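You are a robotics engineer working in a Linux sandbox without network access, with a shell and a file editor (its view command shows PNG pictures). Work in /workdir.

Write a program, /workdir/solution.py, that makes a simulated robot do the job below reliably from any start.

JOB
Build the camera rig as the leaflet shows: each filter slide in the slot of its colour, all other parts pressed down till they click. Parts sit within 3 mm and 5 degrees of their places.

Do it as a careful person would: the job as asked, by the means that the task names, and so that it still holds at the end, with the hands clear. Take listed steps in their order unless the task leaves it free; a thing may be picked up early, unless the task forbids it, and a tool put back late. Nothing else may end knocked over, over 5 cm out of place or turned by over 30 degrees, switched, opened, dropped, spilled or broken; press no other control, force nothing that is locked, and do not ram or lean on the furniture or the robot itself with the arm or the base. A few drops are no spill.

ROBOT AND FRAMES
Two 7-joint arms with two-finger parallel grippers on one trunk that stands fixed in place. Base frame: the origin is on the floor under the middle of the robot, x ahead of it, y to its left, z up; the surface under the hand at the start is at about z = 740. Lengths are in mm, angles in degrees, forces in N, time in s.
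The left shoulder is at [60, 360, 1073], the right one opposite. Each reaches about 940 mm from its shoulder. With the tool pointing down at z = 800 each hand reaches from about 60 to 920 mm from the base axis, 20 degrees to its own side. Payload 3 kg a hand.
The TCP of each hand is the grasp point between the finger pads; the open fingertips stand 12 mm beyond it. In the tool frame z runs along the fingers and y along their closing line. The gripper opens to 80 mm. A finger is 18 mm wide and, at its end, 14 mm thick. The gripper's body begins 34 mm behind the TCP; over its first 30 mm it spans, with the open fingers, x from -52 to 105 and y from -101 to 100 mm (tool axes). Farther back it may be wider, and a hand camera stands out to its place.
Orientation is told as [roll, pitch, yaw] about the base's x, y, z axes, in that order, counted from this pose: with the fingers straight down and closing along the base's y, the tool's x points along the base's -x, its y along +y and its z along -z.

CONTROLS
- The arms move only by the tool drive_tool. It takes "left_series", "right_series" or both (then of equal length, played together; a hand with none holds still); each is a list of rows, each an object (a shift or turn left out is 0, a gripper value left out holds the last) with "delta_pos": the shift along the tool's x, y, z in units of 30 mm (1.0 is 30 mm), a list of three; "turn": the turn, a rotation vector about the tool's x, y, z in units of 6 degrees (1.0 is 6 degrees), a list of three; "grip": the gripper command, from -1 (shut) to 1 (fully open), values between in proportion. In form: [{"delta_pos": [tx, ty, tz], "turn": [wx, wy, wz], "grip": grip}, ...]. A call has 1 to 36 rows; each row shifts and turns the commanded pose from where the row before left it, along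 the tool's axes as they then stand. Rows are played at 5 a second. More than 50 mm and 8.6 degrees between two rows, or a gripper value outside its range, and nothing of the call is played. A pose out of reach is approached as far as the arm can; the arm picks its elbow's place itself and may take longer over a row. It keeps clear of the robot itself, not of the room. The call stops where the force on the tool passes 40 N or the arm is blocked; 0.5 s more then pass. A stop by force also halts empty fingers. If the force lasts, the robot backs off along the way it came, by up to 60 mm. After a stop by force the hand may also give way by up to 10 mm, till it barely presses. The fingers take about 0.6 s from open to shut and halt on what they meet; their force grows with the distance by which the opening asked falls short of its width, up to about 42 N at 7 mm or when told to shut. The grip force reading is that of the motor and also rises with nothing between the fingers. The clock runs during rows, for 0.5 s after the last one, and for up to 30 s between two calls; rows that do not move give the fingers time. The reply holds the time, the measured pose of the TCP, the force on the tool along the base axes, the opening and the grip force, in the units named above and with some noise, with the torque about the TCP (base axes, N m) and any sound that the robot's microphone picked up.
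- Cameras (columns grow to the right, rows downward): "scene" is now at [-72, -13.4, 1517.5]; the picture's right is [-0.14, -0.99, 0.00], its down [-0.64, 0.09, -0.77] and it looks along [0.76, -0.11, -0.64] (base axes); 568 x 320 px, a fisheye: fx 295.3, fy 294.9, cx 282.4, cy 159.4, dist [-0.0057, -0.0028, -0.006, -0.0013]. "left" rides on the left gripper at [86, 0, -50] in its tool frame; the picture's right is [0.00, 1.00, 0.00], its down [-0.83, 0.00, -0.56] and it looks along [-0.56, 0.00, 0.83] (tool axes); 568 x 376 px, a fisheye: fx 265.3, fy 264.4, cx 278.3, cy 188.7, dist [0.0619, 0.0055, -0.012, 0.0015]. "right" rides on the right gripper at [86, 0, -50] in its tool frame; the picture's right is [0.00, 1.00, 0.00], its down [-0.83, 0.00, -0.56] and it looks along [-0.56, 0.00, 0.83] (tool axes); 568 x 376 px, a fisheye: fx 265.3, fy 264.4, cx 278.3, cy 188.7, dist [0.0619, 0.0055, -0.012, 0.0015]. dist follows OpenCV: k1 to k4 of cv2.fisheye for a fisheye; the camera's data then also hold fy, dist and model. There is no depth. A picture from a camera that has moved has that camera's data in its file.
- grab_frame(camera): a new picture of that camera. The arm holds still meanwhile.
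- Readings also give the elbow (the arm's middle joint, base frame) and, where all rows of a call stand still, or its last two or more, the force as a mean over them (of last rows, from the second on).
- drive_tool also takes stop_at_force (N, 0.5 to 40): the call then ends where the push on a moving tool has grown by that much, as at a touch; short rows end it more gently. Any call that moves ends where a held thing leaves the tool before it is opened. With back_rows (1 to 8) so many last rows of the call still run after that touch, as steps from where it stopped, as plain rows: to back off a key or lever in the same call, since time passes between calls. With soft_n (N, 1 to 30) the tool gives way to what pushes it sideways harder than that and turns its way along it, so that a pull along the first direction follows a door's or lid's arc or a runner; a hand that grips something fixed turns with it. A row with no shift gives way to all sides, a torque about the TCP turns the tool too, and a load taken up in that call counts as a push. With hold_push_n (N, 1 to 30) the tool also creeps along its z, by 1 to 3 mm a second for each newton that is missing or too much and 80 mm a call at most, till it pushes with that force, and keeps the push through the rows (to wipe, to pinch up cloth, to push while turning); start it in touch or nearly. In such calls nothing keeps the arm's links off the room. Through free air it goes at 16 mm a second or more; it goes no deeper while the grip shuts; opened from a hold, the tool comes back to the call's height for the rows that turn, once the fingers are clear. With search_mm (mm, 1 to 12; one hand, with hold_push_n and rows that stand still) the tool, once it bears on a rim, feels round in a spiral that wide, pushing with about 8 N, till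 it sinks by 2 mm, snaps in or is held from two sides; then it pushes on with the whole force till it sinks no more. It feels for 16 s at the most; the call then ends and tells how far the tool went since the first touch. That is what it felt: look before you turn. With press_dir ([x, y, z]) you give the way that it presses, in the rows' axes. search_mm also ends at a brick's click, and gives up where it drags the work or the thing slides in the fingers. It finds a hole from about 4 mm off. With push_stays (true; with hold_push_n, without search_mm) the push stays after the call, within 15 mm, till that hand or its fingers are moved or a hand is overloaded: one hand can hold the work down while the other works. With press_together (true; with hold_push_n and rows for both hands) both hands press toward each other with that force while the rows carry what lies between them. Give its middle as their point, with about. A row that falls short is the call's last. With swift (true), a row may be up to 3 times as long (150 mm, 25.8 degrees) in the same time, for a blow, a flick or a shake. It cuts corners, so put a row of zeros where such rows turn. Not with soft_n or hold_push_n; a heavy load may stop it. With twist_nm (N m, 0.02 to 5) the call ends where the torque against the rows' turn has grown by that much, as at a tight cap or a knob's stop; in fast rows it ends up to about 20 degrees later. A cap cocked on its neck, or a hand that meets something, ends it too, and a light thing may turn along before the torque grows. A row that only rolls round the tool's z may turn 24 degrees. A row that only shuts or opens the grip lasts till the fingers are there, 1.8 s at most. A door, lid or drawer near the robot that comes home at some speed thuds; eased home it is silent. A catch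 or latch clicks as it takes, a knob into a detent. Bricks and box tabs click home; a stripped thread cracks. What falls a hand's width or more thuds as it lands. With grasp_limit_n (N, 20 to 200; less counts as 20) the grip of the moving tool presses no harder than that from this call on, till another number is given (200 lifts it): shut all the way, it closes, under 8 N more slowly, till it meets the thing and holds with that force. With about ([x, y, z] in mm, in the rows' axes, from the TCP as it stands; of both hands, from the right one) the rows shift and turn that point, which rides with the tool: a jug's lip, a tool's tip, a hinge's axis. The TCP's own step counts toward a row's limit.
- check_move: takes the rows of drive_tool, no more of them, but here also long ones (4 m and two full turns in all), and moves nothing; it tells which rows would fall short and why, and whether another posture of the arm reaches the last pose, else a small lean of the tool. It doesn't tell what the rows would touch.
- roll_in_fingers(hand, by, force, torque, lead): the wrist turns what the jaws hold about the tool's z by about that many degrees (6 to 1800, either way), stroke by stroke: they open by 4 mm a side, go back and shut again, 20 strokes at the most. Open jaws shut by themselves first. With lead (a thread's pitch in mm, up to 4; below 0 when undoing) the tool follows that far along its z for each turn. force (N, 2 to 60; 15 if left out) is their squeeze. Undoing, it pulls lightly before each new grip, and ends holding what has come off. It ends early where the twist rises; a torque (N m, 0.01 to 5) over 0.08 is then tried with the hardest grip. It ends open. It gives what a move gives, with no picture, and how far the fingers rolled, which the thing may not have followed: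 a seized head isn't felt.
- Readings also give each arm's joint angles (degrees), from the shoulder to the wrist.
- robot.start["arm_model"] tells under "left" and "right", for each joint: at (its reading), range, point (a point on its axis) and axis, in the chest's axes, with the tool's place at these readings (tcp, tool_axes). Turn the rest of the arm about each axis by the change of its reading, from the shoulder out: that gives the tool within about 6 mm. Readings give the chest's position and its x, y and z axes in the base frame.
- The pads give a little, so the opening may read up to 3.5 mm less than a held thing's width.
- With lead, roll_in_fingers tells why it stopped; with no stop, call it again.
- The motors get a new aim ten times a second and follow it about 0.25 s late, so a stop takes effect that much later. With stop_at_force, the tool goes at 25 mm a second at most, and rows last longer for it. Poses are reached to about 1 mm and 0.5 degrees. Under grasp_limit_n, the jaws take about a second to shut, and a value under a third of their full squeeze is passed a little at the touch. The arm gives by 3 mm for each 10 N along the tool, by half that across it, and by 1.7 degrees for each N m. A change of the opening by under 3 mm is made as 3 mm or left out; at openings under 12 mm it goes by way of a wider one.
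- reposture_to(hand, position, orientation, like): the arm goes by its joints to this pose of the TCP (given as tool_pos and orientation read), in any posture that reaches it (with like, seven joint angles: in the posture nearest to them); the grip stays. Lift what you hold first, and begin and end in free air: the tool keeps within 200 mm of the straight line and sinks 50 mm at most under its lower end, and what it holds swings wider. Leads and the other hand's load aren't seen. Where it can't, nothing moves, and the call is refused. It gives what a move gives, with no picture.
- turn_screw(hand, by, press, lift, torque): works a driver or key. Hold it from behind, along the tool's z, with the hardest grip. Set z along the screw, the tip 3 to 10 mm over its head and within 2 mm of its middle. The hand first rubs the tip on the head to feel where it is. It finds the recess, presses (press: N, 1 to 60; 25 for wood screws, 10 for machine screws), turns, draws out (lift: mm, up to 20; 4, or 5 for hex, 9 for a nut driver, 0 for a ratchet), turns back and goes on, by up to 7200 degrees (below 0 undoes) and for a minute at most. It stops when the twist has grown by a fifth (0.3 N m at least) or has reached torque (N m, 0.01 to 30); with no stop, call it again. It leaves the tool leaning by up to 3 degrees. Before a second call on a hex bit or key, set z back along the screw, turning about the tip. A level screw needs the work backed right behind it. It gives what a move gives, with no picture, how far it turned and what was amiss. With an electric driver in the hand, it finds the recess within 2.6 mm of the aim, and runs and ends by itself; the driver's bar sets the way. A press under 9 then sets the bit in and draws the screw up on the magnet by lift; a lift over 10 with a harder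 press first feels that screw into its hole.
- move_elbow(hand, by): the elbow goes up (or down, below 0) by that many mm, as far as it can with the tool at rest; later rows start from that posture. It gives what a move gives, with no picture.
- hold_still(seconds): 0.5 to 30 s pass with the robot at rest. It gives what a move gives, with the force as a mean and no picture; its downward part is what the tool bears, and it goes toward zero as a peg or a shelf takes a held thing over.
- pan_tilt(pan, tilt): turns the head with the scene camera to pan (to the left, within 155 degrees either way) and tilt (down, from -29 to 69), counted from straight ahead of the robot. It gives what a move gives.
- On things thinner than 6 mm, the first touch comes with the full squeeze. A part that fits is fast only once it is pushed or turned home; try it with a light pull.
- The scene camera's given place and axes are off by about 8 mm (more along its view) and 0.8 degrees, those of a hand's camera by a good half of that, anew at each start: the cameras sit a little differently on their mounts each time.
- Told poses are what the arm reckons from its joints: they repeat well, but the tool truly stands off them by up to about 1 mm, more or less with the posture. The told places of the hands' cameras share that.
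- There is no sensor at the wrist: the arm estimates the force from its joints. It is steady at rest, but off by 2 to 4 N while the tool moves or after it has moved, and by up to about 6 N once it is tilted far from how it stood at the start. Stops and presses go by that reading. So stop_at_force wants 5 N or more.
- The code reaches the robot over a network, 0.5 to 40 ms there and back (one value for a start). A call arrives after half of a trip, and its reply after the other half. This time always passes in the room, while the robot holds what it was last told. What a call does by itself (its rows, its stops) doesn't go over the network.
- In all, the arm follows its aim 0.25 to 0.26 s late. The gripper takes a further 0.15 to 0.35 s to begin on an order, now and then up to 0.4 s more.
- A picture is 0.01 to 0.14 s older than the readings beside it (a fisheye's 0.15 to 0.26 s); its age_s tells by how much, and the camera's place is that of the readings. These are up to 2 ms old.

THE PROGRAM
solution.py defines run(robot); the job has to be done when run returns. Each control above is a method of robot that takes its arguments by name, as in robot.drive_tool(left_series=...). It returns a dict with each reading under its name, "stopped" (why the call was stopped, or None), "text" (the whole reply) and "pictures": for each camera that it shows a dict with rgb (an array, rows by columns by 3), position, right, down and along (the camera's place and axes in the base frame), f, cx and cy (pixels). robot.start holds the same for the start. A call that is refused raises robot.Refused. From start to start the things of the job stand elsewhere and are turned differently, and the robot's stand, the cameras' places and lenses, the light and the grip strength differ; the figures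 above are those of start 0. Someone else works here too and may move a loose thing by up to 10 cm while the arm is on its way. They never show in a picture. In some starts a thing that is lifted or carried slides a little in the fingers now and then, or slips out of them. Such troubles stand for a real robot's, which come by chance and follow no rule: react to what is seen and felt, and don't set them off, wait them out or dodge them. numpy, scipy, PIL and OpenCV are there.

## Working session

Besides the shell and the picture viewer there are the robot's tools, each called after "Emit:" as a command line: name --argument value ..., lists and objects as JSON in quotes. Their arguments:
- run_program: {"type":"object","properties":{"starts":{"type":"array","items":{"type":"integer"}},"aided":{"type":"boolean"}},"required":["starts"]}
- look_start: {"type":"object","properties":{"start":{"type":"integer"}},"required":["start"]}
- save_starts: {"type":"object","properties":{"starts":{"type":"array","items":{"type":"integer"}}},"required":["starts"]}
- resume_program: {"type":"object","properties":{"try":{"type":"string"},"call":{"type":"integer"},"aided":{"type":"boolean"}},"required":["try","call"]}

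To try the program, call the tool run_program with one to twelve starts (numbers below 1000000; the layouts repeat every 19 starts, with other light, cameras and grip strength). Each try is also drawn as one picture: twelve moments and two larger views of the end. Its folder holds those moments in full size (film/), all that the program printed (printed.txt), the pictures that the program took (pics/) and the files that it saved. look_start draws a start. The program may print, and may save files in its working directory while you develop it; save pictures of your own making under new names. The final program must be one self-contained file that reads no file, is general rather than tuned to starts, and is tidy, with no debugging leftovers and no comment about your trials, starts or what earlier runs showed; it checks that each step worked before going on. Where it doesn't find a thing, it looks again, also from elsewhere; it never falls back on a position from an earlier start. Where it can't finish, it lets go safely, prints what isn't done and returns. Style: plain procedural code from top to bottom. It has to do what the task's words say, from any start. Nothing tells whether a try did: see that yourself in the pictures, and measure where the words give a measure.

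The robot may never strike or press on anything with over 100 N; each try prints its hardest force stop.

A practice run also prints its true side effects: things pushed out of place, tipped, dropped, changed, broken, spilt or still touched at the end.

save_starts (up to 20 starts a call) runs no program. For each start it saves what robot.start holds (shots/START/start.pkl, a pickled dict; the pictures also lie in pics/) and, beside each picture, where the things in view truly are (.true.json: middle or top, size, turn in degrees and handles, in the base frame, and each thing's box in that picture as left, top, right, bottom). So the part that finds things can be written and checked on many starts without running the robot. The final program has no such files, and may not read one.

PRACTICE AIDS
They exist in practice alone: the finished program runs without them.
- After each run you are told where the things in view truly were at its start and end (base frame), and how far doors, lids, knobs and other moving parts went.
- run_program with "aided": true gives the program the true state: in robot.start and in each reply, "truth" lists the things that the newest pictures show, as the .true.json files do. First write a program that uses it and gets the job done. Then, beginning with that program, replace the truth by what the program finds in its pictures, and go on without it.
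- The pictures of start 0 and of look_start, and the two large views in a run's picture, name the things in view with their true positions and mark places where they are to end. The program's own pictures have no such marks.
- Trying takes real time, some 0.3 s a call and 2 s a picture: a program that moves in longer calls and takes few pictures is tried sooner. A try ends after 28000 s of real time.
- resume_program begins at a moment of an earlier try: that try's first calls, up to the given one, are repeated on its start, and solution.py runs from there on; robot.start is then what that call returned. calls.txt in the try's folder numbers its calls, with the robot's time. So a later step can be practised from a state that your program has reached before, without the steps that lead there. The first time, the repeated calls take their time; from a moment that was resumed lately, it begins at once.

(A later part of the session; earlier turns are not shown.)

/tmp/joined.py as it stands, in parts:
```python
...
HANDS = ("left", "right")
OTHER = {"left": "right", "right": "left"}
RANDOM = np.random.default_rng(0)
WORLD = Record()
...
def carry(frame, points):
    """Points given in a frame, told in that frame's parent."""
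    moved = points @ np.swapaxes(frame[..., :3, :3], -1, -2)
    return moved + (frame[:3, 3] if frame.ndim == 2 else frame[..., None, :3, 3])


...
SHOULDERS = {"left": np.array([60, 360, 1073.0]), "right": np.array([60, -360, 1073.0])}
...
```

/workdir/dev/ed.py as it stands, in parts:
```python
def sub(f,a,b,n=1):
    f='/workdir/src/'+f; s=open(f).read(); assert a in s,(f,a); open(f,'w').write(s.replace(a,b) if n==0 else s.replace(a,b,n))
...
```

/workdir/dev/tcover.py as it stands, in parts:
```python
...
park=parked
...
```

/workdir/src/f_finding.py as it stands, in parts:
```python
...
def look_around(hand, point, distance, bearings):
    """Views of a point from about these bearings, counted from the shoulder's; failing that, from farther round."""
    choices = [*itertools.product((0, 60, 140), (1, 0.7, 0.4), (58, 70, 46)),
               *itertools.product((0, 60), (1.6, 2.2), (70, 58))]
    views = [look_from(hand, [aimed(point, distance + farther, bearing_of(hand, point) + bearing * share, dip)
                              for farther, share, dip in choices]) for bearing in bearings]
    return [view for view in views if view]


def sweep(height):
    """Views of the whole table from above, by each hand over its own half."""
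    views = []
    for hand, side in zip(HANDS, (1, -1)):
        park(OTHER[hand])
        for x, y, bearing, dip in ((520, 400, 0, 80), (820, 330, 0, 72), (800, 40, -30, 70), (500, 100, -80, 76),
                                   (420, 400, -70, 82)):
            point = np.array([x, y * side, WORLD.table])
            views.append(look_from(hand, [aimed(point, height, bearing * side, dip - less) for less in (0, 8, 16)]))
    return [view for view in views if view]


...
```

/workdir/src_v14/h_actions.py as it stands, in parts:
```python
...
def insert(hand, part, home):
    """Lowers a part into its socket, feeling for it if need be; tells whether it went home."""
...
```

```bash
cd /workdir; cat src/h_actions.py src/i_run.py; cat dev/tcover.py; cat dev/mk.sh
```

```text
# ---------------------------------------------------------------- handling

AIMS = ((0, 0), (0, 0), (1.3, 0), (-1.3, 0), (0, 1.3), (0, -1.3), (1.5, 1.5), (-1.5, -1.5), (1.5, -1.5), (-1.5, 1.5))
READILY, WARILY, HARDLY = 0.025, 0.15, 1.0  # by how much a pose far from the expected one has to fit better


def holder_of(part):
    return next((hand for hand in HANDS if WORLD.held[hand] is part), None)


def place(thing, frame):
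    """Notes a thing's pose and, if it is held, how it sits in the fingers."""
    thing.frame = frame
    if holder_of(thing):
        thing.grasp.tool = inverse(frame) @ tool_of(holder_of(thing))


def close_views(thing, frame):
    """Two views of a thing at a pose from near by, taken by the nearest empty hand."""
    point = carry(frame, thing.model.middle)
    hand = min(HANDS, key=lambda hand: (bool(WORLD.held[hand]), np.linalg.norm(point - SHOULDERS[hand])))
    park(OTHER[hand])
    return look_around(hand, point, 170 + thing.model.size, RANDOM.uniform(35, 55) * np.array([-1, 1]))


def locate(thing):
    """Looks closely at a resting thing and settles its pose; if it has gone, searches the table and the rig."""
    for doubt in DOUBTS:
        if thing.frame is not None:
            thing.last = thing.frame
        if thing.last is not None:
            point, views = carry(thing.last, thing.model.middle), close_views(thing, thing.last)
            thing.frame = None
            if find(thing, views, [point], doubt) or find(thing, views, blots(thing, views), doubt):
                if thing is not WORLD.stand and not same_pose(thing, thing.frame, thing.last, 10, 10):
                    find_beside(thing, views)
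                if np.linalg.norm(middle_of(thing) - point) < 60:
                    return
                continue
        find_missing(sweep(RANDOM.uniform(400, 480)), doubt)
        if thing.frame is None and thing.offered and find_on_rig(thing):
            return
    raise Missing(f"the {thing.name} is not to be seen")


def find_on_rig(part):
    """Looks for a loose part in or on its socket and, if it is there, notes its pose."""
    seat = seats_of(part)[0]
    views = close_views(part, seat)
    fits = [fit(part, raised(seat, height), views, leeway([3, 3, 5], [4, 4, 4]))
            for height in np.linspace(0, part.depth, 4) if views]
    frame, support = max(fits, key=lambda result: result[1], default=(None, 0))
    if support > 0.33:
        part.frame = frame
    return support > 0.33


def find_beside(part, views):
    """Looks anew for the loose things beside a part that has moved, as they may have moved with it."""
    ends = [middle_of(part), carry(part.last, part.model.middle)]
    beside = [thing for thing in WORLD.parts + [WORLD.holder] if thing is not part and thing.frame is not None
              and np.linalg.norm(middle_of(thing) - ends, axis=1).min() < 130]
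    for thing in beside:
        thing.last, thing.frame = thing.frame, None
    for thing in beside:
        if thing is WORLD.holder:
            find_holder(views)
        if thing.frame is None:
            find(thing, views, blots(thing, views) if thing.slide else [carry(thing.last, thing.model.middle)])
        if thing.frame is None and not (thing.slide and part.slide):
            thing.frame = thing.last


def track(thing, views, errors, reluctance=READILY, widening=3, pivot=None, starts=()):
    """Refines a thing's pose within the errors, or the widened ones; tells whether it was there.

    If it fits poorly, the other starts are tried too, each a pose with a handicap.
    """
    wide = errors * widening
    fits = [(*fit(thing, thing.frame, views, errors, pivot), 0),
            (*fit(thing, thing.frame, views, wide, pivot), reluctance)]
    if fits[0][1] < 0.4:
        fits += [(*fit(thing, start, views, wide, pivot), handicap) for start, handicap in starts]
    fits = [(support - handicap, frame) for frame, support, handicap in fits if support > 0.26]
    if fits:
        place(thing, max(fits, key=lambda entry: entry[0])[1])
    return bool(fits)


def measure(hand, views, reluctance=HARDLY):
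    """Finds how the part sits in the fingers, between which it may have slid or swung.

    The hand's own camera sees little of that, and so by itself is hardly believed.
    """
    part, tool = WORLD.held[hand], tool_of(hand)
    starts = [(nudge(part.frame, np.r_[0, 0, 0, swing * tool[:3, 1]], tool[:3, 3]), reluctance + 0.065)
              for swing in (-40, -27, -14, 14, 27, 40)] + [(tool @ inverse(part.grasp.meant), reluctance / 2)]
    if abs(width_of(hand) - part.grasp.width) > 8 or not any(
            track(part, views, leeway([slid, 0.8, slid], [0.6, 2, 0.6], tool[:3, :3]), reluctance,
                  (3, 1.5, 3, 1.5, 3, 1.5), tool[:3, 3], starts) for slid in (1.5, 4.5)):
        part.grasp.exact = False
        raise Setback(f"the {part.name} cannot be made out in the fingers")


def disfavour(part, tool):
    """Makes the grasps near one that has failed less attractive."""
    for grasp in grasps_of(part):
        grasp.cost += 1.5 * same_pose(part, grasp.tool, tool, 14, 10)


def take_aim(part, hand):
    """Refines the pose of a part that a hand is about to take from the table or from the other hand."""
    giver, view, before = holder_of(part), look(hand), part.frame
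    if not giver and not track(part, [view], leeway([2, 2, 0.7], [0.3, 0.3, 1.5])):
        raise Setback(f"the {part.name} is not where it was")
    if giver and not track(part, [view], leeway([2] * 3, [1.5] * 3), WARILY):
        measure(giver, [view, look(giver)], WARILY)
    if giver and not same_pose(part, part.frame, before, 12, 14):
        raise Setback(f"the {part.name} has shifted in the fingers")


def close_in(part, hold):
    """Comes along the fingers to a grasp, steering by pictures, and shuts the fingers on the part."""
    hand, grasp = hold.hand, hold.grasp
    for distance in (APPROACH, 40):
        try:
            drive(hand, backed(part.frame @ grasp.tool, distance), pause=2)
            take_aim(part, hand)
        except Setback:
            drive(hand, backed(tool_of(hand), APPROACH - distance))
            raise
    for _ in range(2):
        drive(hand, part.frame @ grasp.tool, pace=5, stop_at_force=10)
        arrived = apart(tool_of(hand), part.frame @ grasp.tool)[0] < 3.5
        if arrived:
            set_grip(hand, 0)
            break
    if not (arrived and max(grasp.width - 6.5, 0.5) < width_of(hand) < grasp.width + (3 if grasp.exact else 15)):
        part.misses += 1
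        disfavour(part, grasp.tool)
        let_go(hand, hold.opening)
        raise Setback(f"the {hand} hand missed the {part.name}")
    part.grasp = altered(grasp, tool=inverse(part.frame) @ tool_of(hand), meant=grasp.tool, uses=0,
                         openings=[hold.opening])
    WORLD.held[hand], WORLD.held[OTHER[hand]], part.misses = part, None, 0


def let_go(hand, opening):
    """Opens the fingers and draws them back."""
    WORLD.held[hand] = None
    set_grip(hand, opening)
    drive(hand, backed(tool_of(hand), 25), pace=8)
    drive(hand, backed(tool_of(hand), APPROACH - 25), pause=2)


def come_to(hold):
    park(OTHER[hold.hand])
    travel(hold.hand, hold.joints[0])
    set_grip(hold.hand, hold.opening)


def pick_up(part, hold):
    hand = hold.hand
    come_to(hold)
    close_in(part, hold)
    on_rig = part.frame[2, 3] > WORLD.table + 30 and same_pose(part, part.frame, seats_of(part)[0], 90, 25)
    drive(hand, raised(tool_of(hand), 25), pace=6)
    drive(hand, raised(tool_of(hand), max(35, on_rig * (lift_of(part) - 25))), pace=12, pause=2)
    measure(hand, [look(hand)])


def touch_down(hand, limit):
    """Lowers a hand in small steps till it feels a support, by the limit at most."""
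    rest = shift(hand, -2 * Z)
    for _ in range(limit // 2):
        if (shift(hand, -2 * Z) - rest)[2] > 4:
            break


def put_down(part):
    """Lays a held part on the table."""
    hand = holder_of(part)
    hold = resting_place(part, hand)
    if not hold:
        raise Setback(f"there is no place to put the {part.name} down")
    park(OTHER[hand])
    travel(hand, hold.joints[2])
    above = 8 if part.grasp.exact else 36
    drive(hand, raised(hold.frame @ part.grasp.tool, above), pace=8, pause=1)
    touch_down(hand, above + 6)
    let_go(hand, hold.opening)


def draw_in_pinch(part, hold):
    """Draws a part over the table between the fingers."""
    hand = hold.hand
    close_in(part, hold)
    start = tool_of(hand)
    drive(hand, pose(hold.pull / 10 + 5 * Z) @ start, pace=3)
    drive(hand, pose(hold.pull + 5 * Z) @ start, pace=5, pause=1)
    drive(hand, pose(hold.pull) @ start, pace=3)
    let_go(hand, hold.opening)


def draw_under_fingertips(part, hold):
    """Draws a part over the table under the shut fingertips, and stops if they skid off it."""
    hand, tool = hold.hand, part.frame @ hold.grasp.tool
    drive(hand, raised(tool, 9), pace=8, pause=1)
    touch_down(hand, 14)
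    level = tool_of(hand)[2, 3]
    for step in (hold.pull * 0.3, hold.pull * 0.7):
        drive(hand, pose(step) @ tool_of(hand), pace=5, hold_push_n=7, push_stays=True,
              press_dir=(-Z @ tool[:3, :3]).tolist())
        if tool_of(hand)[2, 3] < level - 5:
            part.skids += 1
            break
        part.frame = pose(step) @ part.frame
    drive(hand, raised(tool_of(hand), 60), pace=10)


def ways_to_fetch(part):
    """Holds with which to draw a part to a better place, unless it is easily taken up, and holds to take it up."""
    picks = picks_of(part, grasps_of(part), obstacles(part))
    stuck = not picks or part.misses > 1
    hauls = hauls_of(part) if stuck or picks[0].cost > 5.5 else []
    return [haul for haul in hauls if stuck or haul.gain > 0.7], picks


def fetch(part):
    """Takes up, or draws nearer, a part from whose place no way leads to the rig."""
    hauls, picks = ways_to_fetch(part)
    if hauls:
        part.misses = 0
        come_to(hauls[0])
        draw = draw_in_pinch if hauls[0].opening else draw_under_fingertips
        draw(part, hauls[0])
    elif picks:
        pick_up(part, picks[0])
    else:
        raise Setback(f"no hand gets at the {part.name}")


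def hand_over(part, plan):
    """Passes a part to the other hand."""
    giver, taker, opening = plan.pick.hand, plan.next.hand, part.grasp.openings[0]
    park(taker)
    travel(giver, plan.meeting.give)
    drive(giver, plan.meeting.frame @ part.grasp.tool, pause=2)
    measure(giver, [look(giver)])
    if not same_pose(part, part.frame, plan.meeting.frame, 10, 8) or between_hands(plan.pick, plan.next) < 3:
        raise Setback(f"the {part.name} has shifted in the fingers")
    travel(taker, plan.meeting.take)
    set_grip(taker, plan.next.opening)
    close_in(part, plan.next)
    let_go(giver, opening)
    park(giver)
    measure(taker, [look(taker)])


def watch_from_side(part, setting):
    """Brings the free hand to where it sees the seat across the holding hand's line of sight; tells if it could."""
    hand, tool = OTHER[setting.hand], setting.frame @ part.grasp.tool
    point = carry(setting.frame, Z * (part.depth + 20))
    points = carry(raised(setting.frame, part.depth + 10), part.model.skin[::9])
    scene = others(part) + [(gripper_of(round(part.grasp.width), False), raised(tool, part.depth + 10))]

    def worth(candidate):
        eye = carry(candidate, LENS)
        shown = render(scene, eye, unit(points - eye))[0] > np.linalg.norm(points - eye, axis=1)
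        across = min(abs(unit(point - eye) @ tool[:3, 1]), 0.6)
        chance = RANDOM.uniform(1, 1.1 ** part.grasp.uses ** 2)
        return chance * shown.mean() * (0.5 + across) / np.linalg.norm(point - eye)

    for distances in ((240, 300), (370,)):
        tools = [aimed(point, distance, bearing, dip)
                 for distance in distances for dip in (28, 42) for bearing in range(0, 360, 15)]
        if look_from(hand, sorted(tools, key=worth, reverse=True), arm_of(setting.hand, setting.joints)):
            return True
    return False


def compare(part, views, reluctance=READILY):
    """Measures the part and the rig in the same views; gives the seat that the part is nearest to."""
    stand, mounts = WORLD.stand, dict(WORLD.mounts)
    if not track(stand, views, leeway([1, 1, 0.5], [0.1, 0.1, 0.4])):
        WORLD.stand_moved = True
        raise Setback("the stand is not where it was")
    if holder_of(part):
        measure(holder_of(part), views, reluctance)
    elif not track(part, views, leeway([1.5] * 3, [1] * 3)):
        raise Setback(f"the {part.name} is not on the rig")
    calibrate([stand, part], views, [leeway([0.7] * 3, [0.1] * 3)] * 2
              + [leeway([1, 1, 0.3], [0.1, 0.1, 0.4]), leeway([1.5] * 3, [1] * 3)], [(6, 2), (4, 1.3), (4, 1)])
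    WORLD.mounts = mounts
    place(part, part.frame)
    return min(seats_of(part), key=lambda seat: apart(seat, part.frame)[1])


def press(hand, part, home, slack):
    """Lowers a part into its socket in small steps and pushes it home; tells whether it went there.

    It pushes hard only when it is deep enough, give or take the slack, to be past the rim,
    and then toward the middle of the foot, so that the part does not tilt in the fingers.
    """
    foot = (home @ inverse(part.grasp.tool) - home)[:3, 3]
    lean = foot * [1, 1, 0] / -foot[2]
    drive(hand, raised(home, part.depth + 5), pause=1)
    rest, clicks = shift(hand, -2 * Z), WORLD.clicks
    aim, load = tool_of(hand)[:3, 3], np.zeros(3)
    catch = slack + (4 if part.slide else max(part.depth - 5, 4))
    for _ in range(40):
        height, part.clicked = tool_of(hand)[2, 3] - home[2, 3], WORLD.clicks > clicks
        enough = 17 if part.clicked else 12 if height > catch else 6 if part.slide else 33
        if WORLD.state["stopped"] or load[2] > enough or height < -4:
            break
        sideways = (load * [1, 1, 0] + lean * max(load[2] - 8, 0)) / 6 * (load[2] > 3)
        step = sideways - Z * (5 if 8 < height < part.depth - 8 else 2)
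        load, aim = shift(hand, step) - rest, aim + step
    if not WORLD.state["stopped"]:
        shift(hand, tool_of(hand)[:3, 3] - aim)
    if part.slide:
        return height < 10
    return part.clicked or (abs(height) < 4 and (shift(hand, 4 * Z) - rest)[2] < -9)


def set_in(part, setting):
    """Takes a held part to the rig and presses it into its socket, trying round the aim if it meets the rim."""
    hand, seat = setting.hand, setting.frame
    park(OTHER[hand])
    part.offered = True
    travel(hand, setting.joints[2])
    drive(hand, raised(seat @ part.grasp.tool, lift_of(part)), pause=2)
    hands = HANDS if watch_from_side(part, setting) else [hand]
    try:
        for attempt, offset in enumerate(AIMS):
            seat = compare(part, [look(one) for one in hands])
            if not hold_at(hand, seat, part.grasp, obstacles(part), lift_of(part)):
                raise Setback(f"the {part.name} has shifted in the fingers")
            drive(hand, raised(seat @ part.grasp.tool, part.depth + 9), pace=8, pause=2)
            seat = compare(part, [look(one) for one in hands], WARILY)
            if press(hand, part, seat @ pose([*offset, 0]) @ part.grasp.tool, min(0.7 * attempt, 2.5)):
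                break
            drive(hand, raised(seat @ part.grasp.tool, lift_of(part)), pace=8, pause=2)
        else:
            raise Setback(f"the {part.name} did not go home")
    except Setback:
        tool = tool_of(hand)
        drive(hand, raised(tool, (seat @ part.grasp.tool - tool)[2, 3] + lift_of(part)), pace=8)
        raise
    let_go(hand, part.grasp.openings[0])
    if not (sits(part, [look(one) for one in hands]) or sits(part, close_views(part, seat))):
        if not part.clicked:
            raise Setback(f"the {part.name} does not sit right")
        print(f"The {part.name} has clicked, but cannot be made out at its place.")
    WORLD.stand.model = model_of(WORLD.stand.model.solids + placed(part.model.solids, part.seat), 4)
    part.built, part.frame = True, None


def sits(part, views):
    """Whether these views show a part at its place on the rig."""
    try:
        distance, angle = apart(compare(part, views), part.frame, part.model.middle)
    except Setback:
        return False
    WORLD.stand_moved = False
    return distance < (5 if part.clicked else 3) and angle < 5


# ---------------------------------------------------------------- the job

def advance(part):
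    """Takes the next step that brings a part nearer to its seat."""
    if WORLD.stand_moved:
        locate(WORLD.stand)
        WORLD.stand_moved = False
    hand = holder_of(part)
    if hand:
        part.grasp.uses += 1
        held = Record(hand=hand, grasp=part.grasp, opening=part.grasp.openings[0], cost=0)
        plan = part.grasp.exact and part.grasp.uses <= 3 and route(part, [held])
        if not plan:
            disfavour(part, part.grasp.meant)
            put_down(part)
        elif plan.meeting:
            hand_over(part, plan)
        else:
            set_in(part, plan.next)
    else:
        locate(part)
        plan = part.misses < 2 and route(part, picks_in_turn(part))
        if plan:
            pick_up(part, plan.pick)
        else:
            fetch(part)


def bring_near(part):
    """Takes the next step that brings a part to where a hand gets at it when its turn comes."""
    if holder_of(part):
        put_down(part)
    else:
        locate(part)
        fetch(part)
    if not holder_of(part):
        locate(part)


def can_wait(part):
    """Whether a part may lie as it does: a hand gets at it when its turn comes, or none does now."""
    return not holder_of(part) and (part.frame is None or picks_in_turn(part) or not any(ways_to_fetch(part)))


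def persist(step, part, done, tries):
    """Repeats a step till the part's state is as wanted; tells whether it came to that.

    A search of the whole table that finds nothing counts as ten tries.
    """
    while tries > 0 and not done(part):
        tries -= 1
        try:
            step(part)
        except (Setback, WORLD.robot.Refused) as setback:
            print(f"Setback: {setback}.")
            tries -= 9 * isinstance(setback, Missing)
    return done(part)


def free_hands():
    for part in filter(None, list(WORLD.held.values())):
        persist(put_down, part, lambda part: not holder_of(part), 3)


def prepare(robot):
    WORLD.robot, WORLD.state, WORLD.table, WORLD.clicks, WORLD.stand_moved = robot, robot.start, 740.0, 0, False
    WORLD.held, WORLD.mounts = dict.fromkeys(HANDS), {hand: np.zeros(6) for hand in HANDS}
    WORLD.tones = dict.fromkeys(HANDS, 1.0)
    WORLD.stand, WORLD.leaflet, WORLD.holder, WORLD.parts = make_things()
    WORLD.things = [WORLD.stand, WORLD.leaflet, WORLD.holder, *WORLD.parts]


def build():
    survey()
    for index, part in enumerate(WORLD.parts):
        for later in WORLD.parts[index + 1:]:
            persist(bring_near, later, can_wait, 5)
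            free_hands()
        if not persist(advance, part, lambda part: part.built, 30):
            return


def run(robot):
    prepare(robot)
    try:
        build()
    except (Setback, robot.Refused) as setback:
        print(setback)
    free_hands()
    for hand in HANDS:
        try:
            park(hand)
        except Setback as setback:
            print(setback)
    left = [part.name for part in WORLD.parts if not part.built]
    print("Not built in: " + ", ".join(left) if left else "The rig is built.")
exec(open('/workdir/dev/lay.py').read())
def put(hand,j):
    t=links(hand,j)[-1]; st=WORLD.state=dict(WORLD.state)
    st[hand+'_joint angles']=j; st[hand+'_tool_pos']=t[:3,3]; st[hand+'_orientation']=Rotation.from_matrix(t[:3,:3]@DOWNWARD).as_euler('xyz',degrees=True)
def parked(hand):
    j=postures(hand,pose([430,SHOULDERS[hand][1]*1.3,1120],DOWNWARD)); put(hand,j[strain(hand,j).argmin()])
def travel(hand,goal): free_way(hand,goal,0); put(hand,goal)
def drive(*a,**k): pass
def set_grip(*a): pass
park=parked
def look(hand): return Record(hand=hand,tool=tool_of(hand))
def start(s):
    layout(s); WORLD.outline=np.array([[-1,0,230],[1,0,-1005],[0,1,-590],[0,-1,-580.]])
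    for h in HANDS: parked(h)
if __name__=='__main__' and sys.argv[1:]==['close']:
    start(8); cam=WORLD.parts[0]
    for t in WORLD.things:
        if t is not WORLD.leaflet: t.frame=None
    for x in (950,850,700,500,400,350,300,250,200):
        row=[]
        for y in range(560,-1,-80):
            for h in HANDS: parked(h)
            f=lowered(cam.model,pose([x,y,0])@cam.rests[0]); row.append(len(close_views(cam,f)))
        print(x,row,flush=True)
if __name__=='__main__' and sys.argv[1:]==['sweep']:
    start(8); pic=json.load(open('shots/8/pics/000_left.json')); Rc=np.array([[0,1,0],[-.829,0,-.559],[-.559,0,.829]]).T
    def look(hand):
        t=tool_of(hand); p=dict(pic); R=t[:3,:3]@Rc; p.update(right=R[:,0],down=R[:,1],along=R[:,2],rgb=np.full((376,568,3),200.)); return view_of(p,hand)
    for height in (450,400,480,380):
        V=sweep(height); print(height,len(V))
        if height in(450,400):
            for x in (1000,800,600,400,350,300,250,200,150):
                P=[level_grid(np.array([x,y,760.]),20.,3) for y in range(600,-1,-60)]
                print(x,[sum(sample(v.valid,project(v,p)).mean()>0.95 and unit(p[3,3]-v.frame[:3,3])[2]<-0.5 for v in V).item() for p in P])
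if __name__=='__main__' and sys.argv[1:]==['picks']:
    start(8)
    for t in WORLD.parts+[WORLD.holder]: t.frame=None
    WORLD.outline=np.array([[-1,0,180],[1,0,-1005],[0,1,-640],[0,-1,-640.]])
    for x,y in ((230,360),(280,400),(230,100),(230,0),(230,560),(330,580)):
        row=[]
        for p in WORLD.parts[:4]+WORLD.parts[5:]:
            n=0
            for k in range(3):
                p.frame=pose([x,y,740],turn(Z*RANDOM.uniform(0,360)))@p.rests[RANDOM.integers(len(p.rests)) if not p.slide else 0]
                n+=bool(picks_of(p,grasps_of(p),obstacles(p)) or hauls_of(p))
            p.frame=None; row.append(n)
        print(x,y,row,flush=True)
cd /workdir; cat src/*.py dev/common.py dev/hook.py $@ > solution.py; python3 -m py_compile solution.py
```

```bash
cd /workdir; python3 - <<'E'
import sys; sys.path.insert(0,'/workdir/dev')
from ed import *
sub('src/h_actions.py','''    """Two views of a thing at a pose from near by, taken by the nearest empty hand."""
    point = carry(frame, thing.model.middle)
    hand = min(HANDS, key=lambda hand: (bool(WORLD.held[hand]), np.linalg.norm(point - SHOULDERS[hand])))
    park(OTHER[hand])
    return look_around(hand, point, 170 + thing.model.size, RANDOM.uniform(35, 55) * np.array([-1, 1]))
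''','''    """Two views of a thing at a pose from near by, taken by the nearest empty hand that can."""
    point, views = carry(frame, thing.model.middle), []
    for hand in sorted(HANDS, key=lambda hand: np.linalg.norm(point - SHOULDERS[hand])):
        if not views and not WORLD.held[hand]:
            park(OTHER[hand])
            views = look_around(hand, point, 170 + thing.model.size, RANDOM.uniform(35, 55) * np.array([-1, 1]))
    return views
''')
sub('src/f_finding.py','''*itertools.product((0, 60), (1.6, 2.2), (70, 58))]''','''*itertools.product((0, 60, 140), (1.6, 2.2), (70, 58, 84))]''')
sub('src/f_finding.py','(420, 400, -70, 82)','(400, 470, -70, 82)')
E
cat dev/lay.py | head -30; (time python3 dev/tcover.py close) 2>&1 | tail -14 & (time python3 dev/tcover.py sweep) 2>&1 | tail -30; wait
```

```text
exec(open('/workdir/dev/load.py').read()); exec(open('/workdir/dev/common.py').read())
def layout(s):
    T={}
    for c in ['scene','left','right']:
        for t in json.load(open(f'shots/{s}/pics/000_{c}.true.json'))['things']: T[t['name']]=t
    for f in glob.glob(f'runs/00[89]_start{s}/log.pkl'): T.update({t['name']:t for l in pickle.load(open(f,'rb')) for t in l[3]})
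    prepare(Record(start=pickle.load(open(f'shots/{s}/start.pkl','rb'))))
    WORLD.outline=np.array([[-1,0,300],[1,0,-1000],[0,1,-520],[0,-1,-700.]])
    for t in WORLD.things: t.frame=true_frame(t,T) if NAMES[t.name] in T else None
    WORLD.leaflet.model=model_of(easel_solids(),8)
    return T
450 10
1000 [1, 3, 4, 4, 4, 5, 7, 5, 6, 6, 6]
800 [2, 4, 4, 5, 5, 5, 4, 6, 6, 7, 6]
600 [2, 3, 4, 4, 4, 4, 6, 6, 7, 7, 6]
400 [1, 2, 3, 3, 2, 2, 2, 4, 4, 4, 4]
350 [0, 0, 1, 1, 1, 1, 1, 2, 3, 3, 4]
300 [0, 0, 1, 1, 1, 1, 1, 2, 2, 2, 2]
250 [0, 0, 1, 1, 1, 1, 1, 2, 2, 2, 2]
200 [0, 0, 1, 1, 1, 1, 1, 2, 3, 2, 2]
150 [0, 0, 1, 1, 1, 1, 2, 3, 3, 3, 2]
400 10
1000 [1, 2, 3, 4, 4, 4, 3, 5, 6, 6, 6]
800 [2, 2, 4, 4, 4, 5, 4, 4, 6, 6, 8]
600 [2, 2, 3, 4, 4, 4, 5, 5, 6, 7, 6]
400 [1, 1, 2, 2, 2, 2, 2, 3, 3, 3, 2]
350 [0, 0, 1, 1, 1, 1, 1, 2, 1, 2, 2]
300 [0, 0, 1, 1, 1, 1, 1, 2, 1, 2, 2]
250 [0, 0, 1, 1, 1, 1, 1, 2, 2, 2, 2]
200 [0, 0, 0, 1, 1, 1, 1, 2, 2, 2, 2]
150 [0, 0, 0, 1, 1, 1, 2, 3, 3, 3, 2]
480 10
380 10

real	0m5.712s
user	0m6.229s
sys	0m0.236s
950 [2, 2, 2, 2, 2, 2, 2, 2]
850 [2, 2, 2, 2, 2, 2, 2, 2]
700 [2, 2, 2, 2, 2, 2, 2, 2]
500 [2, 2, 2, 2, 2, 2, 2, 2]
400 [2, 2, 2, 2, 2, 2, 2, 2]
350 [2, 2, 2, 2, 2, 2, 2, 2]
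300 [2, 2, 2, 2, 2, 2, 2, 2]
250 [2, 1, 0, 0, 2, 2, 2, 2]
200 [2, 0, 0, 0, 2, 2, 2, 2]

real	0m5.882s
user	0m4.952s
sys	0m0.068sTraceback (most recent call last):
  File "<stdin>", line 3, in <module>
  File "/workdir/dev/ed.py", line 2, in sub
    f='/workdir/src/'+f; s=open(f).read(); assert a in s,(f,a); open(f,'w').write(s.replace(a,b) if n==0 else s.replace(a,b,n))
                           ~~~~^^^
FileNotFoundError: [Errno 2] No such file or directory: '/workdir/src/src/h_actions.py'
```

```bash
cd /workdir; python3 - <<'E'
import sys; sys.path.insert(0,'/workdir/dev')
from ed import *
sub('h_actions.py','''    """Two views of a thing at a pose from near by, taken by the nearest empty hand."""
    point = carry(frame, thing.model.middle)
    hand = min(HANDS, key=lambda hand: (bool(WORLD.held[hand]), np.linalg.norm(point - SHOULDERS[hand])))
    park(OTHER[hand])
    return look_around(hand, point, 170 + thing.model.size, RANDOM.uniform(35, 55) * np.array([-1, 1]))
''','''    """Two views of a thing at a pose from near by, taken by the nearest empty hand that can."""
    point, views = carry(frame, thing.model.middle), []
    for hand in sorted(HANDS, key=lambda hand: np.linalg.norm(point - SHOULDERS[hand])):
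        if not views and not WORLD.held[hand]:
            park(OTHER[hand])
            views = look_around(hand, point, 170 + thing.model.size, RANDOM.uniform(35, 55) * np.array([-1, 1]))
    return views
''')
sub('f_finding.py','''*itertools.product((0, 60), (1.6, 2.2), (70, 58))]''','''*itertools.product((0, 60, 140), (1.6, 2.2), (70, 58, 84))]''')
sub('f_finding.py','(420, 400, -70, 82)','(400, 470, -70, 82)')
E
cat dev/load.py | head -30; (time python3 dev/tcover.py close) 2>&1 | tail -14 & (time python3 dev/tcover.py sweep) 2>&1 | tail -30; wait
```

```text
import sys,pickle,time,glob,json,os; sys.path.insert(0,'/workdir/dev')
_src=''.join(open(f).read() for f in sorted(glob.glob('/workdir/src/*.py')))
open('/tmp/joined.py','w').write(_src)
exec(compile(_src,'/tmp/joined.py','exec'))
np.set_printoptions(precision=2,suppress=True,linewidth=200)
450 10
1000 [2, 3, 4, 4, 4, 5, 6, 5, 6, 6, 6]
800 [2, 4, 4, 5, 4, 5, 4, 6, 6, 6, 8]
600 [2, 3, 4, 4, 4, 4, 6, 6, 6, 7, 6]
400 [2, 2, 3, 3, 2, 2, 2, 4, 5, 6, 6]
350 [1, 1, 1, 1, 1, 1, 1, 1, 3, 3, 4]
300 [0, 1, 1, 1, 1, 1, 1, 1, 2, 2, 2]
250 [0, 1, 1, 1, 1, 1, 1, 1, 2, 2, 2]
200 [0, 1, 1, 1, 1, 1, 1, 1, 2, 2, 2]
150 [0, 1, 1, 1, 1, 1, 2, 3, 2, 2, 2]
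400 10
1000 [1, 3, 3, 4, 4, 3, 3, 5, 6, 6, 6]
800 [2, 2, 4, 4, 3, 5, 4, 4, 6, 6, 8]
600 [2, 2, 3, 4, 4, 3, 4, 5, 6, 6, 4]
400 [2, 2, 2, 2, 2, 2, 2, 3, 4, 5, 4]
350 [0, 1, 1, 1, 1, 1, 1, 1, 1, 2, 2]
300 [0, 1, 1, 1, 1, 1, 0, 1, 1, 2, 2]
250 [0, 1, 1, 1, 1, 1, 0, 1, 2, 2, 2]
200 [0, 1, 1, 1, 1, 1, 1, 1, 2, 2, 2]
150 [0, 0, 1, 1, 1, 1, 2, 3, 3, 2, 2]
480 10
380 10

real	0m3.827s
user	0m5.090s
sys	0m0.236s
950 [2, 2, 2, 2, 2, 2, 2, 2]
850 [2, 2, 2, 2, 2, 2, 2, 2]
700 [2, 2, 2, 2, 2, 2, 2, 2]
500 [2, 2, 2, 2, 2, 2, 2, 2]
400 [2, 2, 2, 2, 2, 2, 2, 2]
350 [2, 2, 2, 2, 2, 2, 2, 2]
300 [2, 2, 2, 2, 2, 2, 2, 2]
250 [2, 2, 2, 2, 2, 2, 2, 2]
200 [2, 2, 2, 2, 2, 2, 2, 2]

real	0m6.679s
user	0m5.075s
sys	0m0.040s
```

```bash
cd /workdir; ls runs | tail -40; for d in runs/03[0-9]_* runs/02[89]_*; do n=$(grep -c hold_push $d/calls.txt 2>/dev/null); t=$(wc -l < $d/calls.txt); echo "$d $n $t"; done | awk '$2>0'; cat dev/hook.py
```

```text
027_start110
027_start111
027_start112
027_start113
027_start114
027_start115
027_start116
027_start118
027_start122
027_start125
027_start126
027_start144
028_start117
028_start119
028_start120
028_start121
028_start123
028_start124
028_start127
028_start128
028_start132
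028_start133
028_start142
028_start146
029_start127
030_start127
031_start127
032_start127
033_start127
034_start127
035_start127
036_start127
037_start123
038_start123
039_start121
039_start122
039_start123
039_start127
040_start122
041_start122


# ---- development hooks
import pickle, time, sys, traceback
np.set_printoptions(precision=1,suppress=True,linewidth=200)
WASHELD=set(); IMS=[]; TRUTH={}; NCALL=[0]; VIEWS=[]
def _note(r):
    for t in r.get('truth') or []:
        o=TRUTH.get(t['name']); TRUTH[t['name']]=t
        mine=[NAMES[p.name] for p in WORLD.held.values() if p]
        if o and 'yaw' in t and t['name'] not in mine and t['name'] not in WASHELD and (np.linalg.norm(np.subtract(o['centre'],t['centre']))>2.5 or abs(o['yaw']-t['yaw'])%358>2):
            print('   #%d MOVED'%NCALL[0],t['name'],o['centre'],o['yaw'],o['tilt'],'->',t['centre'],t['yaw'],t['tilt'])
        if t['name'] not in mine: WASHELD.discard(t['name'])
_call=call
def call(method,**a):
    NCALL[0]+=1
    if NCALL[0]>1500: raise RuntimeError('too many calls')
    WASHELD.update(NAMES[p.name] for p in WORLD.held.values() if p)
    try: r=_call(method,**a); s=WORLD.state
    except WORLD.robot.Refused as e:
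        print('   #%d REFUSED'%NCALL[0],e,a['hand'],joints_of(a['hand']),'->',np.array(a['like']),'other',joints_of(OTHER[a['hand']])); raise
    except Setback:
        print('   #%d t%.0f LOST in %s'%(NCALL[0],WORLD.state['clock'],method),[tool_of(h)[:3,3] for h in HANDS],[l for l in WORLD.state['text'].split('\n') if 'heard' in l]); raise
    if method=='reposture_to' and np.abs(joints_of(a['hand'])-a['like']).max()>8: print('   #%d POSTURE'%NCALL[0],joints_of(a['hand']),np.array(a['like']))
    opts={k:v for k,v in a.items() if not k.endswith('series') and k not in('position','orientation','like','hand','press_dir')}
    hand=a.get('hand') or ('left' if 'left_series' in a else 'right')
    rows=a.get(hand+'_series',[{}])
    snd=[l for l in s['text'].split('\n') if not l.startswith(('left_','right_','clock','chest','head','truth')) and 'joints allow' not in l]
    if opts or r or 'grip' in rows[0] or 'heard' in s['text'] or (len(rows)==3 and rows[1:]==[{},{}] and 'turn' not in rows[0]):
        print('   #%d t%.0f %s %s %s %s pos %s F %s T %s w %.1f g %.0f | %s'%(NCALL[0],s['clock'],hand,method,opts,'grip' if 'grip' in rows[0] else '',np.array(s[hand+'_tool_pos']),np.array(s[hand+'_contact_force']),np.array(s[hand+'_torque'])*100,s[hand+'_grip_width'],s[hand+'_grasp_force'],' '.join(snd).split('; the commanded')[0][:260]))
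    return r
def look(hand):
    NCALL[0]+=1
    r=WORLD.robot.grab_frame(camera=hand); _note(r)
    v=view_of(r['pictures'][hand],hand); v.n=NCALL[0]
    return v
def _err(t,f=None):
    f=t.frame if f is None else f
    if f is None or NAMES[t.name] not in TRUTH: return ''
    tr=TRUTH[NAMES[t.name]]
    return 'err %s tilt %s'%(carry(f,t.model.middle if t.name!='stand' else np.array([0,0,24.5]))-tr['centre'],tr['tilt'])
_fit=fit; LAST=[]
def fit(*a,**k):
    LAST.append(_fit(*a,**k)); return LAST[-1]
def _snap(view,things,text):
    im=overlay(view,things,1).copy(); cv2.putText(im,'%d %s'%(view.n,text),(5,368),0,0.6,(255,255,0),2)
    IMS[:]=[i for i in IMS if i[0]!=view.n]+[(view.n,im)]
_track=track
def track(thing,views,*a):
    f0=thing.frame; LAST.clear(); r=_track(thing,views,*a); f=thing.frame
    W='W'+'+'.join('%.0f'%visible_edges(thing.model,f,v,others(thing)).weight.sum() for v in views)
    print('   #%d track %s %s %s d %s %s %s'%(views[-1].n,''.join(v.hand[0] for v in views),thing.name,'/'.join('%.2f'%s for _,s in LAST)+' '+W,carry(f,thing.model.middle)-carry(f0,thing.model.middle),turn_of(f[:3,:3]@f0[:3,:3].T),_err(thing,f)))
    for v in views: _snap(v,[thing],thing.name)
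    return r
_calibrate=calibrate
def calibrate(things,views,*a):
    m=dict(WORLD.mounts); _calibrate(things,views,*a)
    print('   calib',*[t.name+' '+_err(t) for t in things],*[WORLD.mounts[h]-m[h] for h in HANDS])
    if len(things)>1:
        for v in views: _snap(v,things,'both')
_likeness=likeness; LK=[]
def likeness(thing,frames,*a):
    r=_likeness(thing,frames,*a)
    if len(a)==1: LK.append(r[0].item()+LAST[-1][1])
    return r
_press=press
def press(hand,part,home,slack):
    r=_press(hand,part,home,slack); print('   press',part.name,r,'height %.1f'%(tool_of(hand)[2,3]-home[2,3])); return r
_sits=sits
def sits(part,views):
    r=_sits(part,views); print('off',part.name,r,inverse(WORLD.stand.frame)@part.frame[:,3]); return r
_find=find
def find(thing,views,places,*a):
    LK.clear(); r=_find(thing,views,places,*a); WORLD.scores=sorted(LK,reverse=True)
    if r and thing.fallen:
        for v in views[-2:]: _snap(v,[thing],'fallen '+thing.name)
    print('   #%d find %s %s %s %d places %s %s'%(NCALL[0],thing.name,r,'/'.join('%.2f'%x for x in WORLD.scores[:3]),len(places),middle_of(thing) if r else '',_err(thing) if r else '')); return r
_route=route
def route(part,picks):
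    r=_route(part,picks)
    d=lambda h:'%s %s o%d c%.1f'%(h.hand,h.grasp.tool[:3,3].round(),h.opening,h.cost)
    print('   route',part.name,len(picks),*(['cost %.1f'%r.cost,d(r.pick),'->',d(r.next),'tilt %.0f'%np.degrees(np.arccos(-r.next.grasp.tool[2,2].clip(-1,1)))] if r else ['NONE'])); return r
def _named(f):
    def g(part,*a):
        print('   #%d t%.0f >> %s %s'%(NCALL[0],WORLD.state['clock'],f.__name__,part.name)); return f(part,*a)
    return g
for _n in 'pick_up put_down draw_in_pinch draw_under_fingertips fetch hand_over set_in locate'.split(): globals()[_n]=_named(globals()[_n])
_run=run
import builtins
_LOG=open('log.txt','w')
def print(*a,**k):
    builtins.print(*a,file=_LOG,flush=True)
    if not str(a[0]).startswith('   '): builtins.print(*a)
def run(robot):
    try: _run(robot)
    except BaseException: print(traceback.format_exc()[-900:])
    print('clock',WORLD.state['clock'],'calls',NCALL[0],'cpu',time.process_time())
    for k in range(0,len(IMS),12): sheet([i for _,i in IMS[k:k+12]],3,'sheet%d.jpg'%(k//12))
```

```bash
cd /workdir; head -5 runs/039_start123/calls.txt; grep -l "draw_near" runs/*/log.txt | while read f; do echo "$f $(grep -c '>> draw_near' $f) $(grep -c hold_push $f)"; done; sh dev/mk.sh; awk 'length>120' src/*.py
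```

```text
1 2.1 s reposture_to
2 3.9 s reposture_to
3 5.4 s reposture_to
4 6.5 s drive_tool
5 6.5 s grab_frame
runs/015_start13/log.txt 1 1
runs/015_start9/log.txt 2 2
runs/017_start23/log.txt 1 1
runs/017_start28/log.txt 1 0
runs/017_start32/log.txt 2 1
runs/018_start34/log.txt 21 21
runs/018_start38/log.txt 1 0
runs/018_start47/log.txt 1 0
runs/018_start51/log.txt 2 1
runs/019_start34/log.txt 12 12
runs/020_start38/log.txt 1 1
runs/021_start38/log.txt 2 2
runs/022_start43/log.txt 1 0
runs/022_start46/log.txt 2 2
runs/022_start48/log.txt 1 1
runs/023_start56/log.txt 1 1
runs/023_start66/log.txt 2 2
runs/023_start70/log.txt 2 1
runs/024_start65/log.txt 1 1
runs/024_start67/log.txt 1 1
runs/024_start69/log.txt 1 1
runs/024_start75/log.txt 1 1
runs/025_start86/log.txt 1 1
runs/025_start89/log.txt 2 1
runs/039_start123/log.txt 15 14
runs/039_start127/log.txt 2 1
```

Emit:
run_program --starts '[123,122,34,46,70,56]' --aided true

```text
start 123: the program ran to its end; ended at 996 s after 699 calls; force stops 0; side effects: none; picture: runs/042_start123/film.png
truly, at the start (base frame, mm): camera table stand middle [624.0, -23.0, 764.0], turned 117.0 degrees; orange filter slide middle [792.0, -411.0, 794.0], turned -56.0 degrees; blue filter slide middle [766.0, -371.0, 794.0], turned -56.0 degrees; box camera middle [505.0, 235.0, 768.0], turned 88.0 degrees; block battery middle [676.0, 344.0, 758.0], turned -112.0 degrees; matte box middle [471.0, -313.0, 767.0], turned -170.0 degrees; carrying handle middle [937.0, 315.0, 756.0], turned -115.0 degrees; field monitor middle [761.0, -265.0, 751.0], turned -179.0 degrees; slotted holder middle [779.0, -391.0, 750.0], turned -56.0 degrees
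truly, at the end (base frame, mm): camera table stand middle [624.0, -23.0, 764.0], turned 117.0 degrees; orange filter slide middle [578.0, 68.0, 836.0], turned -63.0 degrees; blue filter slide middle [570.0, 86.0, 836.0], turned -63.0 degrees; box camera middle [617.0, -10.0, 821.0], turned 117.0 degrees; block battery middle [670.0, -114.0, 810.0], turned -63.0 degrees; matte box middle [570.0, 84.0, 820.0], turned 117.0 degrees; carrying handle middle [633.0, -41.0, 879.0], turned 117.0 degrees; field monitor middle [621.0, -16.0, 934.0], turned 117.0 degrees
off camera True [-10.4  -0.7  43.4   1. ]
off battery True [-102.9   -0.4   35.4    1. ]
off matte box True [113.2  -0.1  35.1   1. ]
off blue slide True [123.   -0.3  47.4   1. ]
off orange slide True [103.6   0.6  48.    1. ]
off handle True [-15.    0.3 114.5   1. ]
off monitor True [  6.8   0.3 159.    1. ]
The rig is built.
clock 996.4 calls 699 cpu 144.885511242

start 122: the program ran to its end; ended at 871 s after 622 calls; force stops 0; side effects: none; picture: runs/042_start122/film.png
truly, at the start (base frame, mm): camera table stand middle [632.0, -10.0, 764.0], turned -91.0 degrees; orange filter slide middle [540.0, -532.0, 794.0], turned -65.0 degrees; blue filter slide middle [520.0, -488.0, 794.0], turned -65.0 degrees; box camera middle [489.0, 312.0, 768.0], turned -15.0 degrees; block battery middle [458.0, 2.0, 758.0], turned -17.0 degrees; matte box middle [569.0, -315.0, 767.0], turned 45.0 degrees; carrying handle middle [758.0, -83.0, 756.0], turned 48.0 degrees; field monitor middle [812.0, -416.0, 751.0], turned 67.0 degrees; slotted holder middle [530.0, -510.0, 750.0], turned -65.0 degrees
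truly, at the end (base frame, mm): camera table stand middle [632.0, -10.0, 764.0], turned -91.0 degrees; orange filter slide middle [629.0, -112.0, 836.0], turned -91.0 degrees; blue filter slide middle [629.0, -131.0, 836.0], turned -91.0 degrees; box camera middle [631.0, -25.0, 821.0], turned -91.0 degrees; block battery middle [634.0, 93.0, 810.0], turned 88.0 degrees; matte box middle [629.0, -130.0, 820.0], turned -91.0 degrees; carrying handle middle [632.0, 10.0, 879.0], turned -90.0 degrees; field monitor middle [632.0, -18.0, 934.0], turned -91.0 degrees; slotted holder middle [530.0, -510.0, 750.0], turned -65.0 degrees
Setback: the camera has left the fingers.
off camera True [-9.9  0.4 42.8  1. ]
off battery True [-102.4    0.2   35.5    1. ]
off matte box True [112.1   0.4  34.6   1. ]
off blue slide True [120.6   0.2  47.7   1. ]
off orange slide True [101.1  -1.1  46.7   1. ]
off handle True [-15.4  -0.5 114.2   1. ]
off monitor True [  8.7   0.1 157.9   1. ]
The rig is built.
clock 871.0 calls 621 cpu 130.487784701

start 34: the program ran to its end; ended at 861 s after 633 calls; force stops 0; side effects: none; picture: runs/042_start34/film.png
truly, at the start (base frame, mm): camera table stand middle [521.0, -174.0, 764.0], turned 40.0 degrees; orange filter slide middle [639.0, -505.0, 794.0], turned -73.0 degrees; blue filter slide middle [625.0, -459.0, 794.0], turned -73.0 degrees; box camera middle [555.0, 146.0, 768.0], turned -11.0 degrees; block battery middle [699.0, 258.0, 758.0], turned 37.0 degrees; matte box middle [736.0, -306.0, 767.0], turned 1.0 degrees; carrying handle middle [738.0, 102.0, 756.0], turned -73.0 degrees; field monitor middle [734.0, -94.0, 751.0], turned 141.0 degrees; slotted holder middle [632.0, -482.0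, 750.0], turned -73.0 degrees
truly, at the end (base frame, mm): camera table stand middle [521.0, -174.0, 764.0], turned 40.0 degrees; orange filter slide middle [600.0, -109.0, 836.0], turned 40.0 degrees; blue filter slide middle [614.0, -97.0, 836.0], turned 40.0 degrees; box camera middle [532.0, -165.0, 821.0], turned 40.0 degrees; block battery middle [442.0, -239.0, 810.0], turned -141.0 degrees; matte box middle [613.0, -97.0, 820.0], turned 40.0 degrees; carrying handle middle [505.0, -187.0, 879.0], turned 40.0 degrees; field monitor middle [527.0, -169.0, 934.0], turned 40.0 degrees; slotted holder middle [632.0, -482.0, 750.0], turned -73.0 degrees
off camera True [-9.9  0.8 43.7  1. ]
off battery True [-102.2    0.3   35.7    1. ]
off matte box True [112.1  -0.1  35.1   1. ]
off blue slide True [121.9  -0.3  47.6   1. ]
off orange slide True [102.1  -0.3  48.1   1. ]
Setback: the right arm is refused its way.
off handle True [-15.3  -0.8 114.6   1. ]
off monitor True [  8.1  -0.6 158.9   1. ]
The rig is built.
clock 861.5 calls 633 cpu 135.631354491

start 46: the program ran to its end; ended at 908 s after 655 calls; force stops 0; side effects: none; picture: runs/042_start46/film.png
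truly, at the start (base frame, mm): camera table stand middle [632.0, -10.0, 764.0], turned -91.0 degrees; orange filter slide middle [540.0, -532.0, 794.0], turned -65.0 degrees; blue filter slide middle [520.0, -488.0, 794.0], turned -65.0 degrees; box camera middle [489.0, 312.0, 768.0], turned -15.0 degrees; block battery middle [458.0, 2.0, 758.0], turned -17.0 degrees; matte box middle [569.0, -315.0, 767.0], turned 45.0 degrees; carrying handle middle [758.0, -83.0, 756.0], turned 48.0 degrees; field monitor middle [812.0, -416.0, 751.0], turned 67.0 degrees; slotted holder middle [530.0, -510.0, 750.0], turned -65.0 degrees; leaflet middle [924.0, -100.0, 873.0], turned -90.0 degrees
truly, at the end (base frame, mm): camera table stand middle [632.0, -10.0, 764.0], turned -91.0 degrees; orange filter slide middle [630.0, -112.0, 836.0], turned -91.0 degrees; blue filter slide middle [629.0, -131.0, 836.0], turned -91.0 degrees; box camera middle [631.0, -25.0, 821.0], turned -91.0 degrees; block battery middle [634.0, 92.0, 810.0], turned 89.0 degrees; matte box middle [629.0, -130.0, 820.0], turned -91.0 degrees; carrying handle middle [632.0, 10.0, 879.0], turned -91.0 degrees; field monitor middle [631.0, -18.0, 934.0], turned -92.0 degrees; slotted holder middle [530.0, -510.0, 750.0], turned -65.0 degrees
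Setback: the camera has left the fingers.
off camera True [-9.6  0.6 43.3  1. ]
Setback: the battery is not where it was.
off battery True [-101.6    0.1   35.3    1. ]
Setback: the matte box has left the fingers.
off matte box True [111.7   0.2  34.9   1. ]
off blue slide True [121.7  -0.1  47.1   1. ]
off orange slide True [102.1   0.2  46.8   1. ]
off handle True [-15.2  -0.2 114.3   1. ]
off monitor True [  8.7  -0.2 158.    1. ]
The rig is built.
clock 907.9 calls 653 cpu 142.019441679

start 70: the program ran to its end; ended at 1061 s after 751 calls; force stops 0; side effects: none; picture: runs/042_start70/film.png
truly, at the start (base frame, mm): camera table stand middle [667.0, -49.0, 764.0], turned -124.0 degrees; orange filter slide middle [638.0, -313.0, 794.0], turned -87.0 degrees; blue filter slide middle [636.0, -265.0, 794.0], turned -87.0 degrees; box camera middle [562.0, 426.0, 768.0], turned 53.0 degrees; block battery middle [685.0, 232.0, 758.0], turned 23.0 degrees; matte box middle [953.0, -269.0, 767.0], turned 12.0 degrees; carrying handle middle [839.0, 270.0, 756.0], turned -24.0 degrees; field monitor middle [869.0, -93.0, 751.0], turned -64.0 degrees; slotted holder middle [637.0, -289.0, 750.0], turned -87.0 degrees
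truly, at the end (base frame, mm): camera table stand middle [667.0, -49.0, 764.0], turned -124.0 degrees; orange filter slide middle [610.0, -134.0, 836.0], turned -123.0 degrees; blue filter slide middle [600.0, -150.0, 836.0], turned -123.0 degrees; box camera middle [659.0, -62.0, 821.0], turned -124.0 degrees; block battery middle [723.0, 36.0, 810.0], turned 57.0 degrees; matte box middle [600.0, -150.0, 820.0], turned -123.0 degrees; carrying handle middle [678.0, -33.0, 879.0], turned -124.0 degrees; field monitor middle [662.0, -56.0, 934.0], turned -124.0 degrees
Setback: the camera has left the fingers.
Setback: the camera has left the fingers.
Setback: the camera has shifted in the fingers.
off camera True [-9.7 -0.3 42.7  1. ]
off battery True [-102.6    0.1   35.4    1. ]
off matte box True [111.9  -0.2  35.3   1. ]
off blue slide True [119.7   0.2  47.6   1. ]
off orange slide True [101.3  -0.5  47.    1. ]
off handle True [-15.1  -0.7 114.    1. ]
off monitor True [  8.1  -0.8 158.1   1. ]
The rig is built.
clock 1061.0 calls 749 cpu 176.198560081

start 56: the program ran to its end; ended at 854 s after 620 calls; force stops 0; side effects: none; picture: runs/042_start56/film.png
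truly, at the start (base frame, mm): camera table stand middle [633.0, 43.0, 764.0], turned -16.0 degrees; orange filter slide middle [547.0, -468.0, 794.0], turned -78.0 degrees; blue filter slide middle [537.0, -421.0, 794.0], turned -78.0 degrees; box camera middle [655.0, 263.0, 768.0], turned 168.0 degrees; block battery middle [814.0, 337.0, 758.0], turned -8.0 degrees; matte box middle [526.0, -267.0, 767.0], turned 98.0 degrees; carrying handle middle [699.0, -139.0, 756.0], turned 120.0 degrees; field monitor middle [683.0, -283.0, 751.0], turned -145.0 degrees; slotted holder middle [542.0, -445.0, 750.0], turned -78.0 degrees
truly, at the end (base frame, mm): camera table stand middle [633.0, 43.0, 764.0], turned -16.0 degrees; orange filter slide middle [731.0, 15.0, 836.0], turned -16.0 degrees; blue filter slide middle [749.0, 10.0, 836.0], turned -16.0 degrees; box camera middle [647.0, 39.0, 821.0], turned -16.0 degrees; block battery middle [535.0, 72.0, 810.0], turned 164.0 degrees; matte box middle [749.0, 10.0, 820.0], turned -16.0 degrees; carrying handle middle [614.0, 49.0, 879.0], turned -16.0 degrees; field monitor middle [640.0, 41.0, 934.0], turned -16.0 degrees; slotted holder middle [542.0, -445.0, 750.0], turned -78.0 degrees
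off camera True [-10.1  -0.2  43.    1. ]
off battery True [-101.1   -0.1   35.5    1. ]
Setback: the matte box has left the fingers.
off matte box True [111.9   0.1  35.    1. ]
off blue slide True [121.2  -0.1  47.3   1. ]
off orange slide True [102.3  -0.2  47.    1. ]
off handle True [-14.8   0.1 114.    1. ]
off monitor True [  8.5  -0.3 158.6   1. ]
The rig is built.
clock 853.8 calls 619 cpu 136.178156077
```

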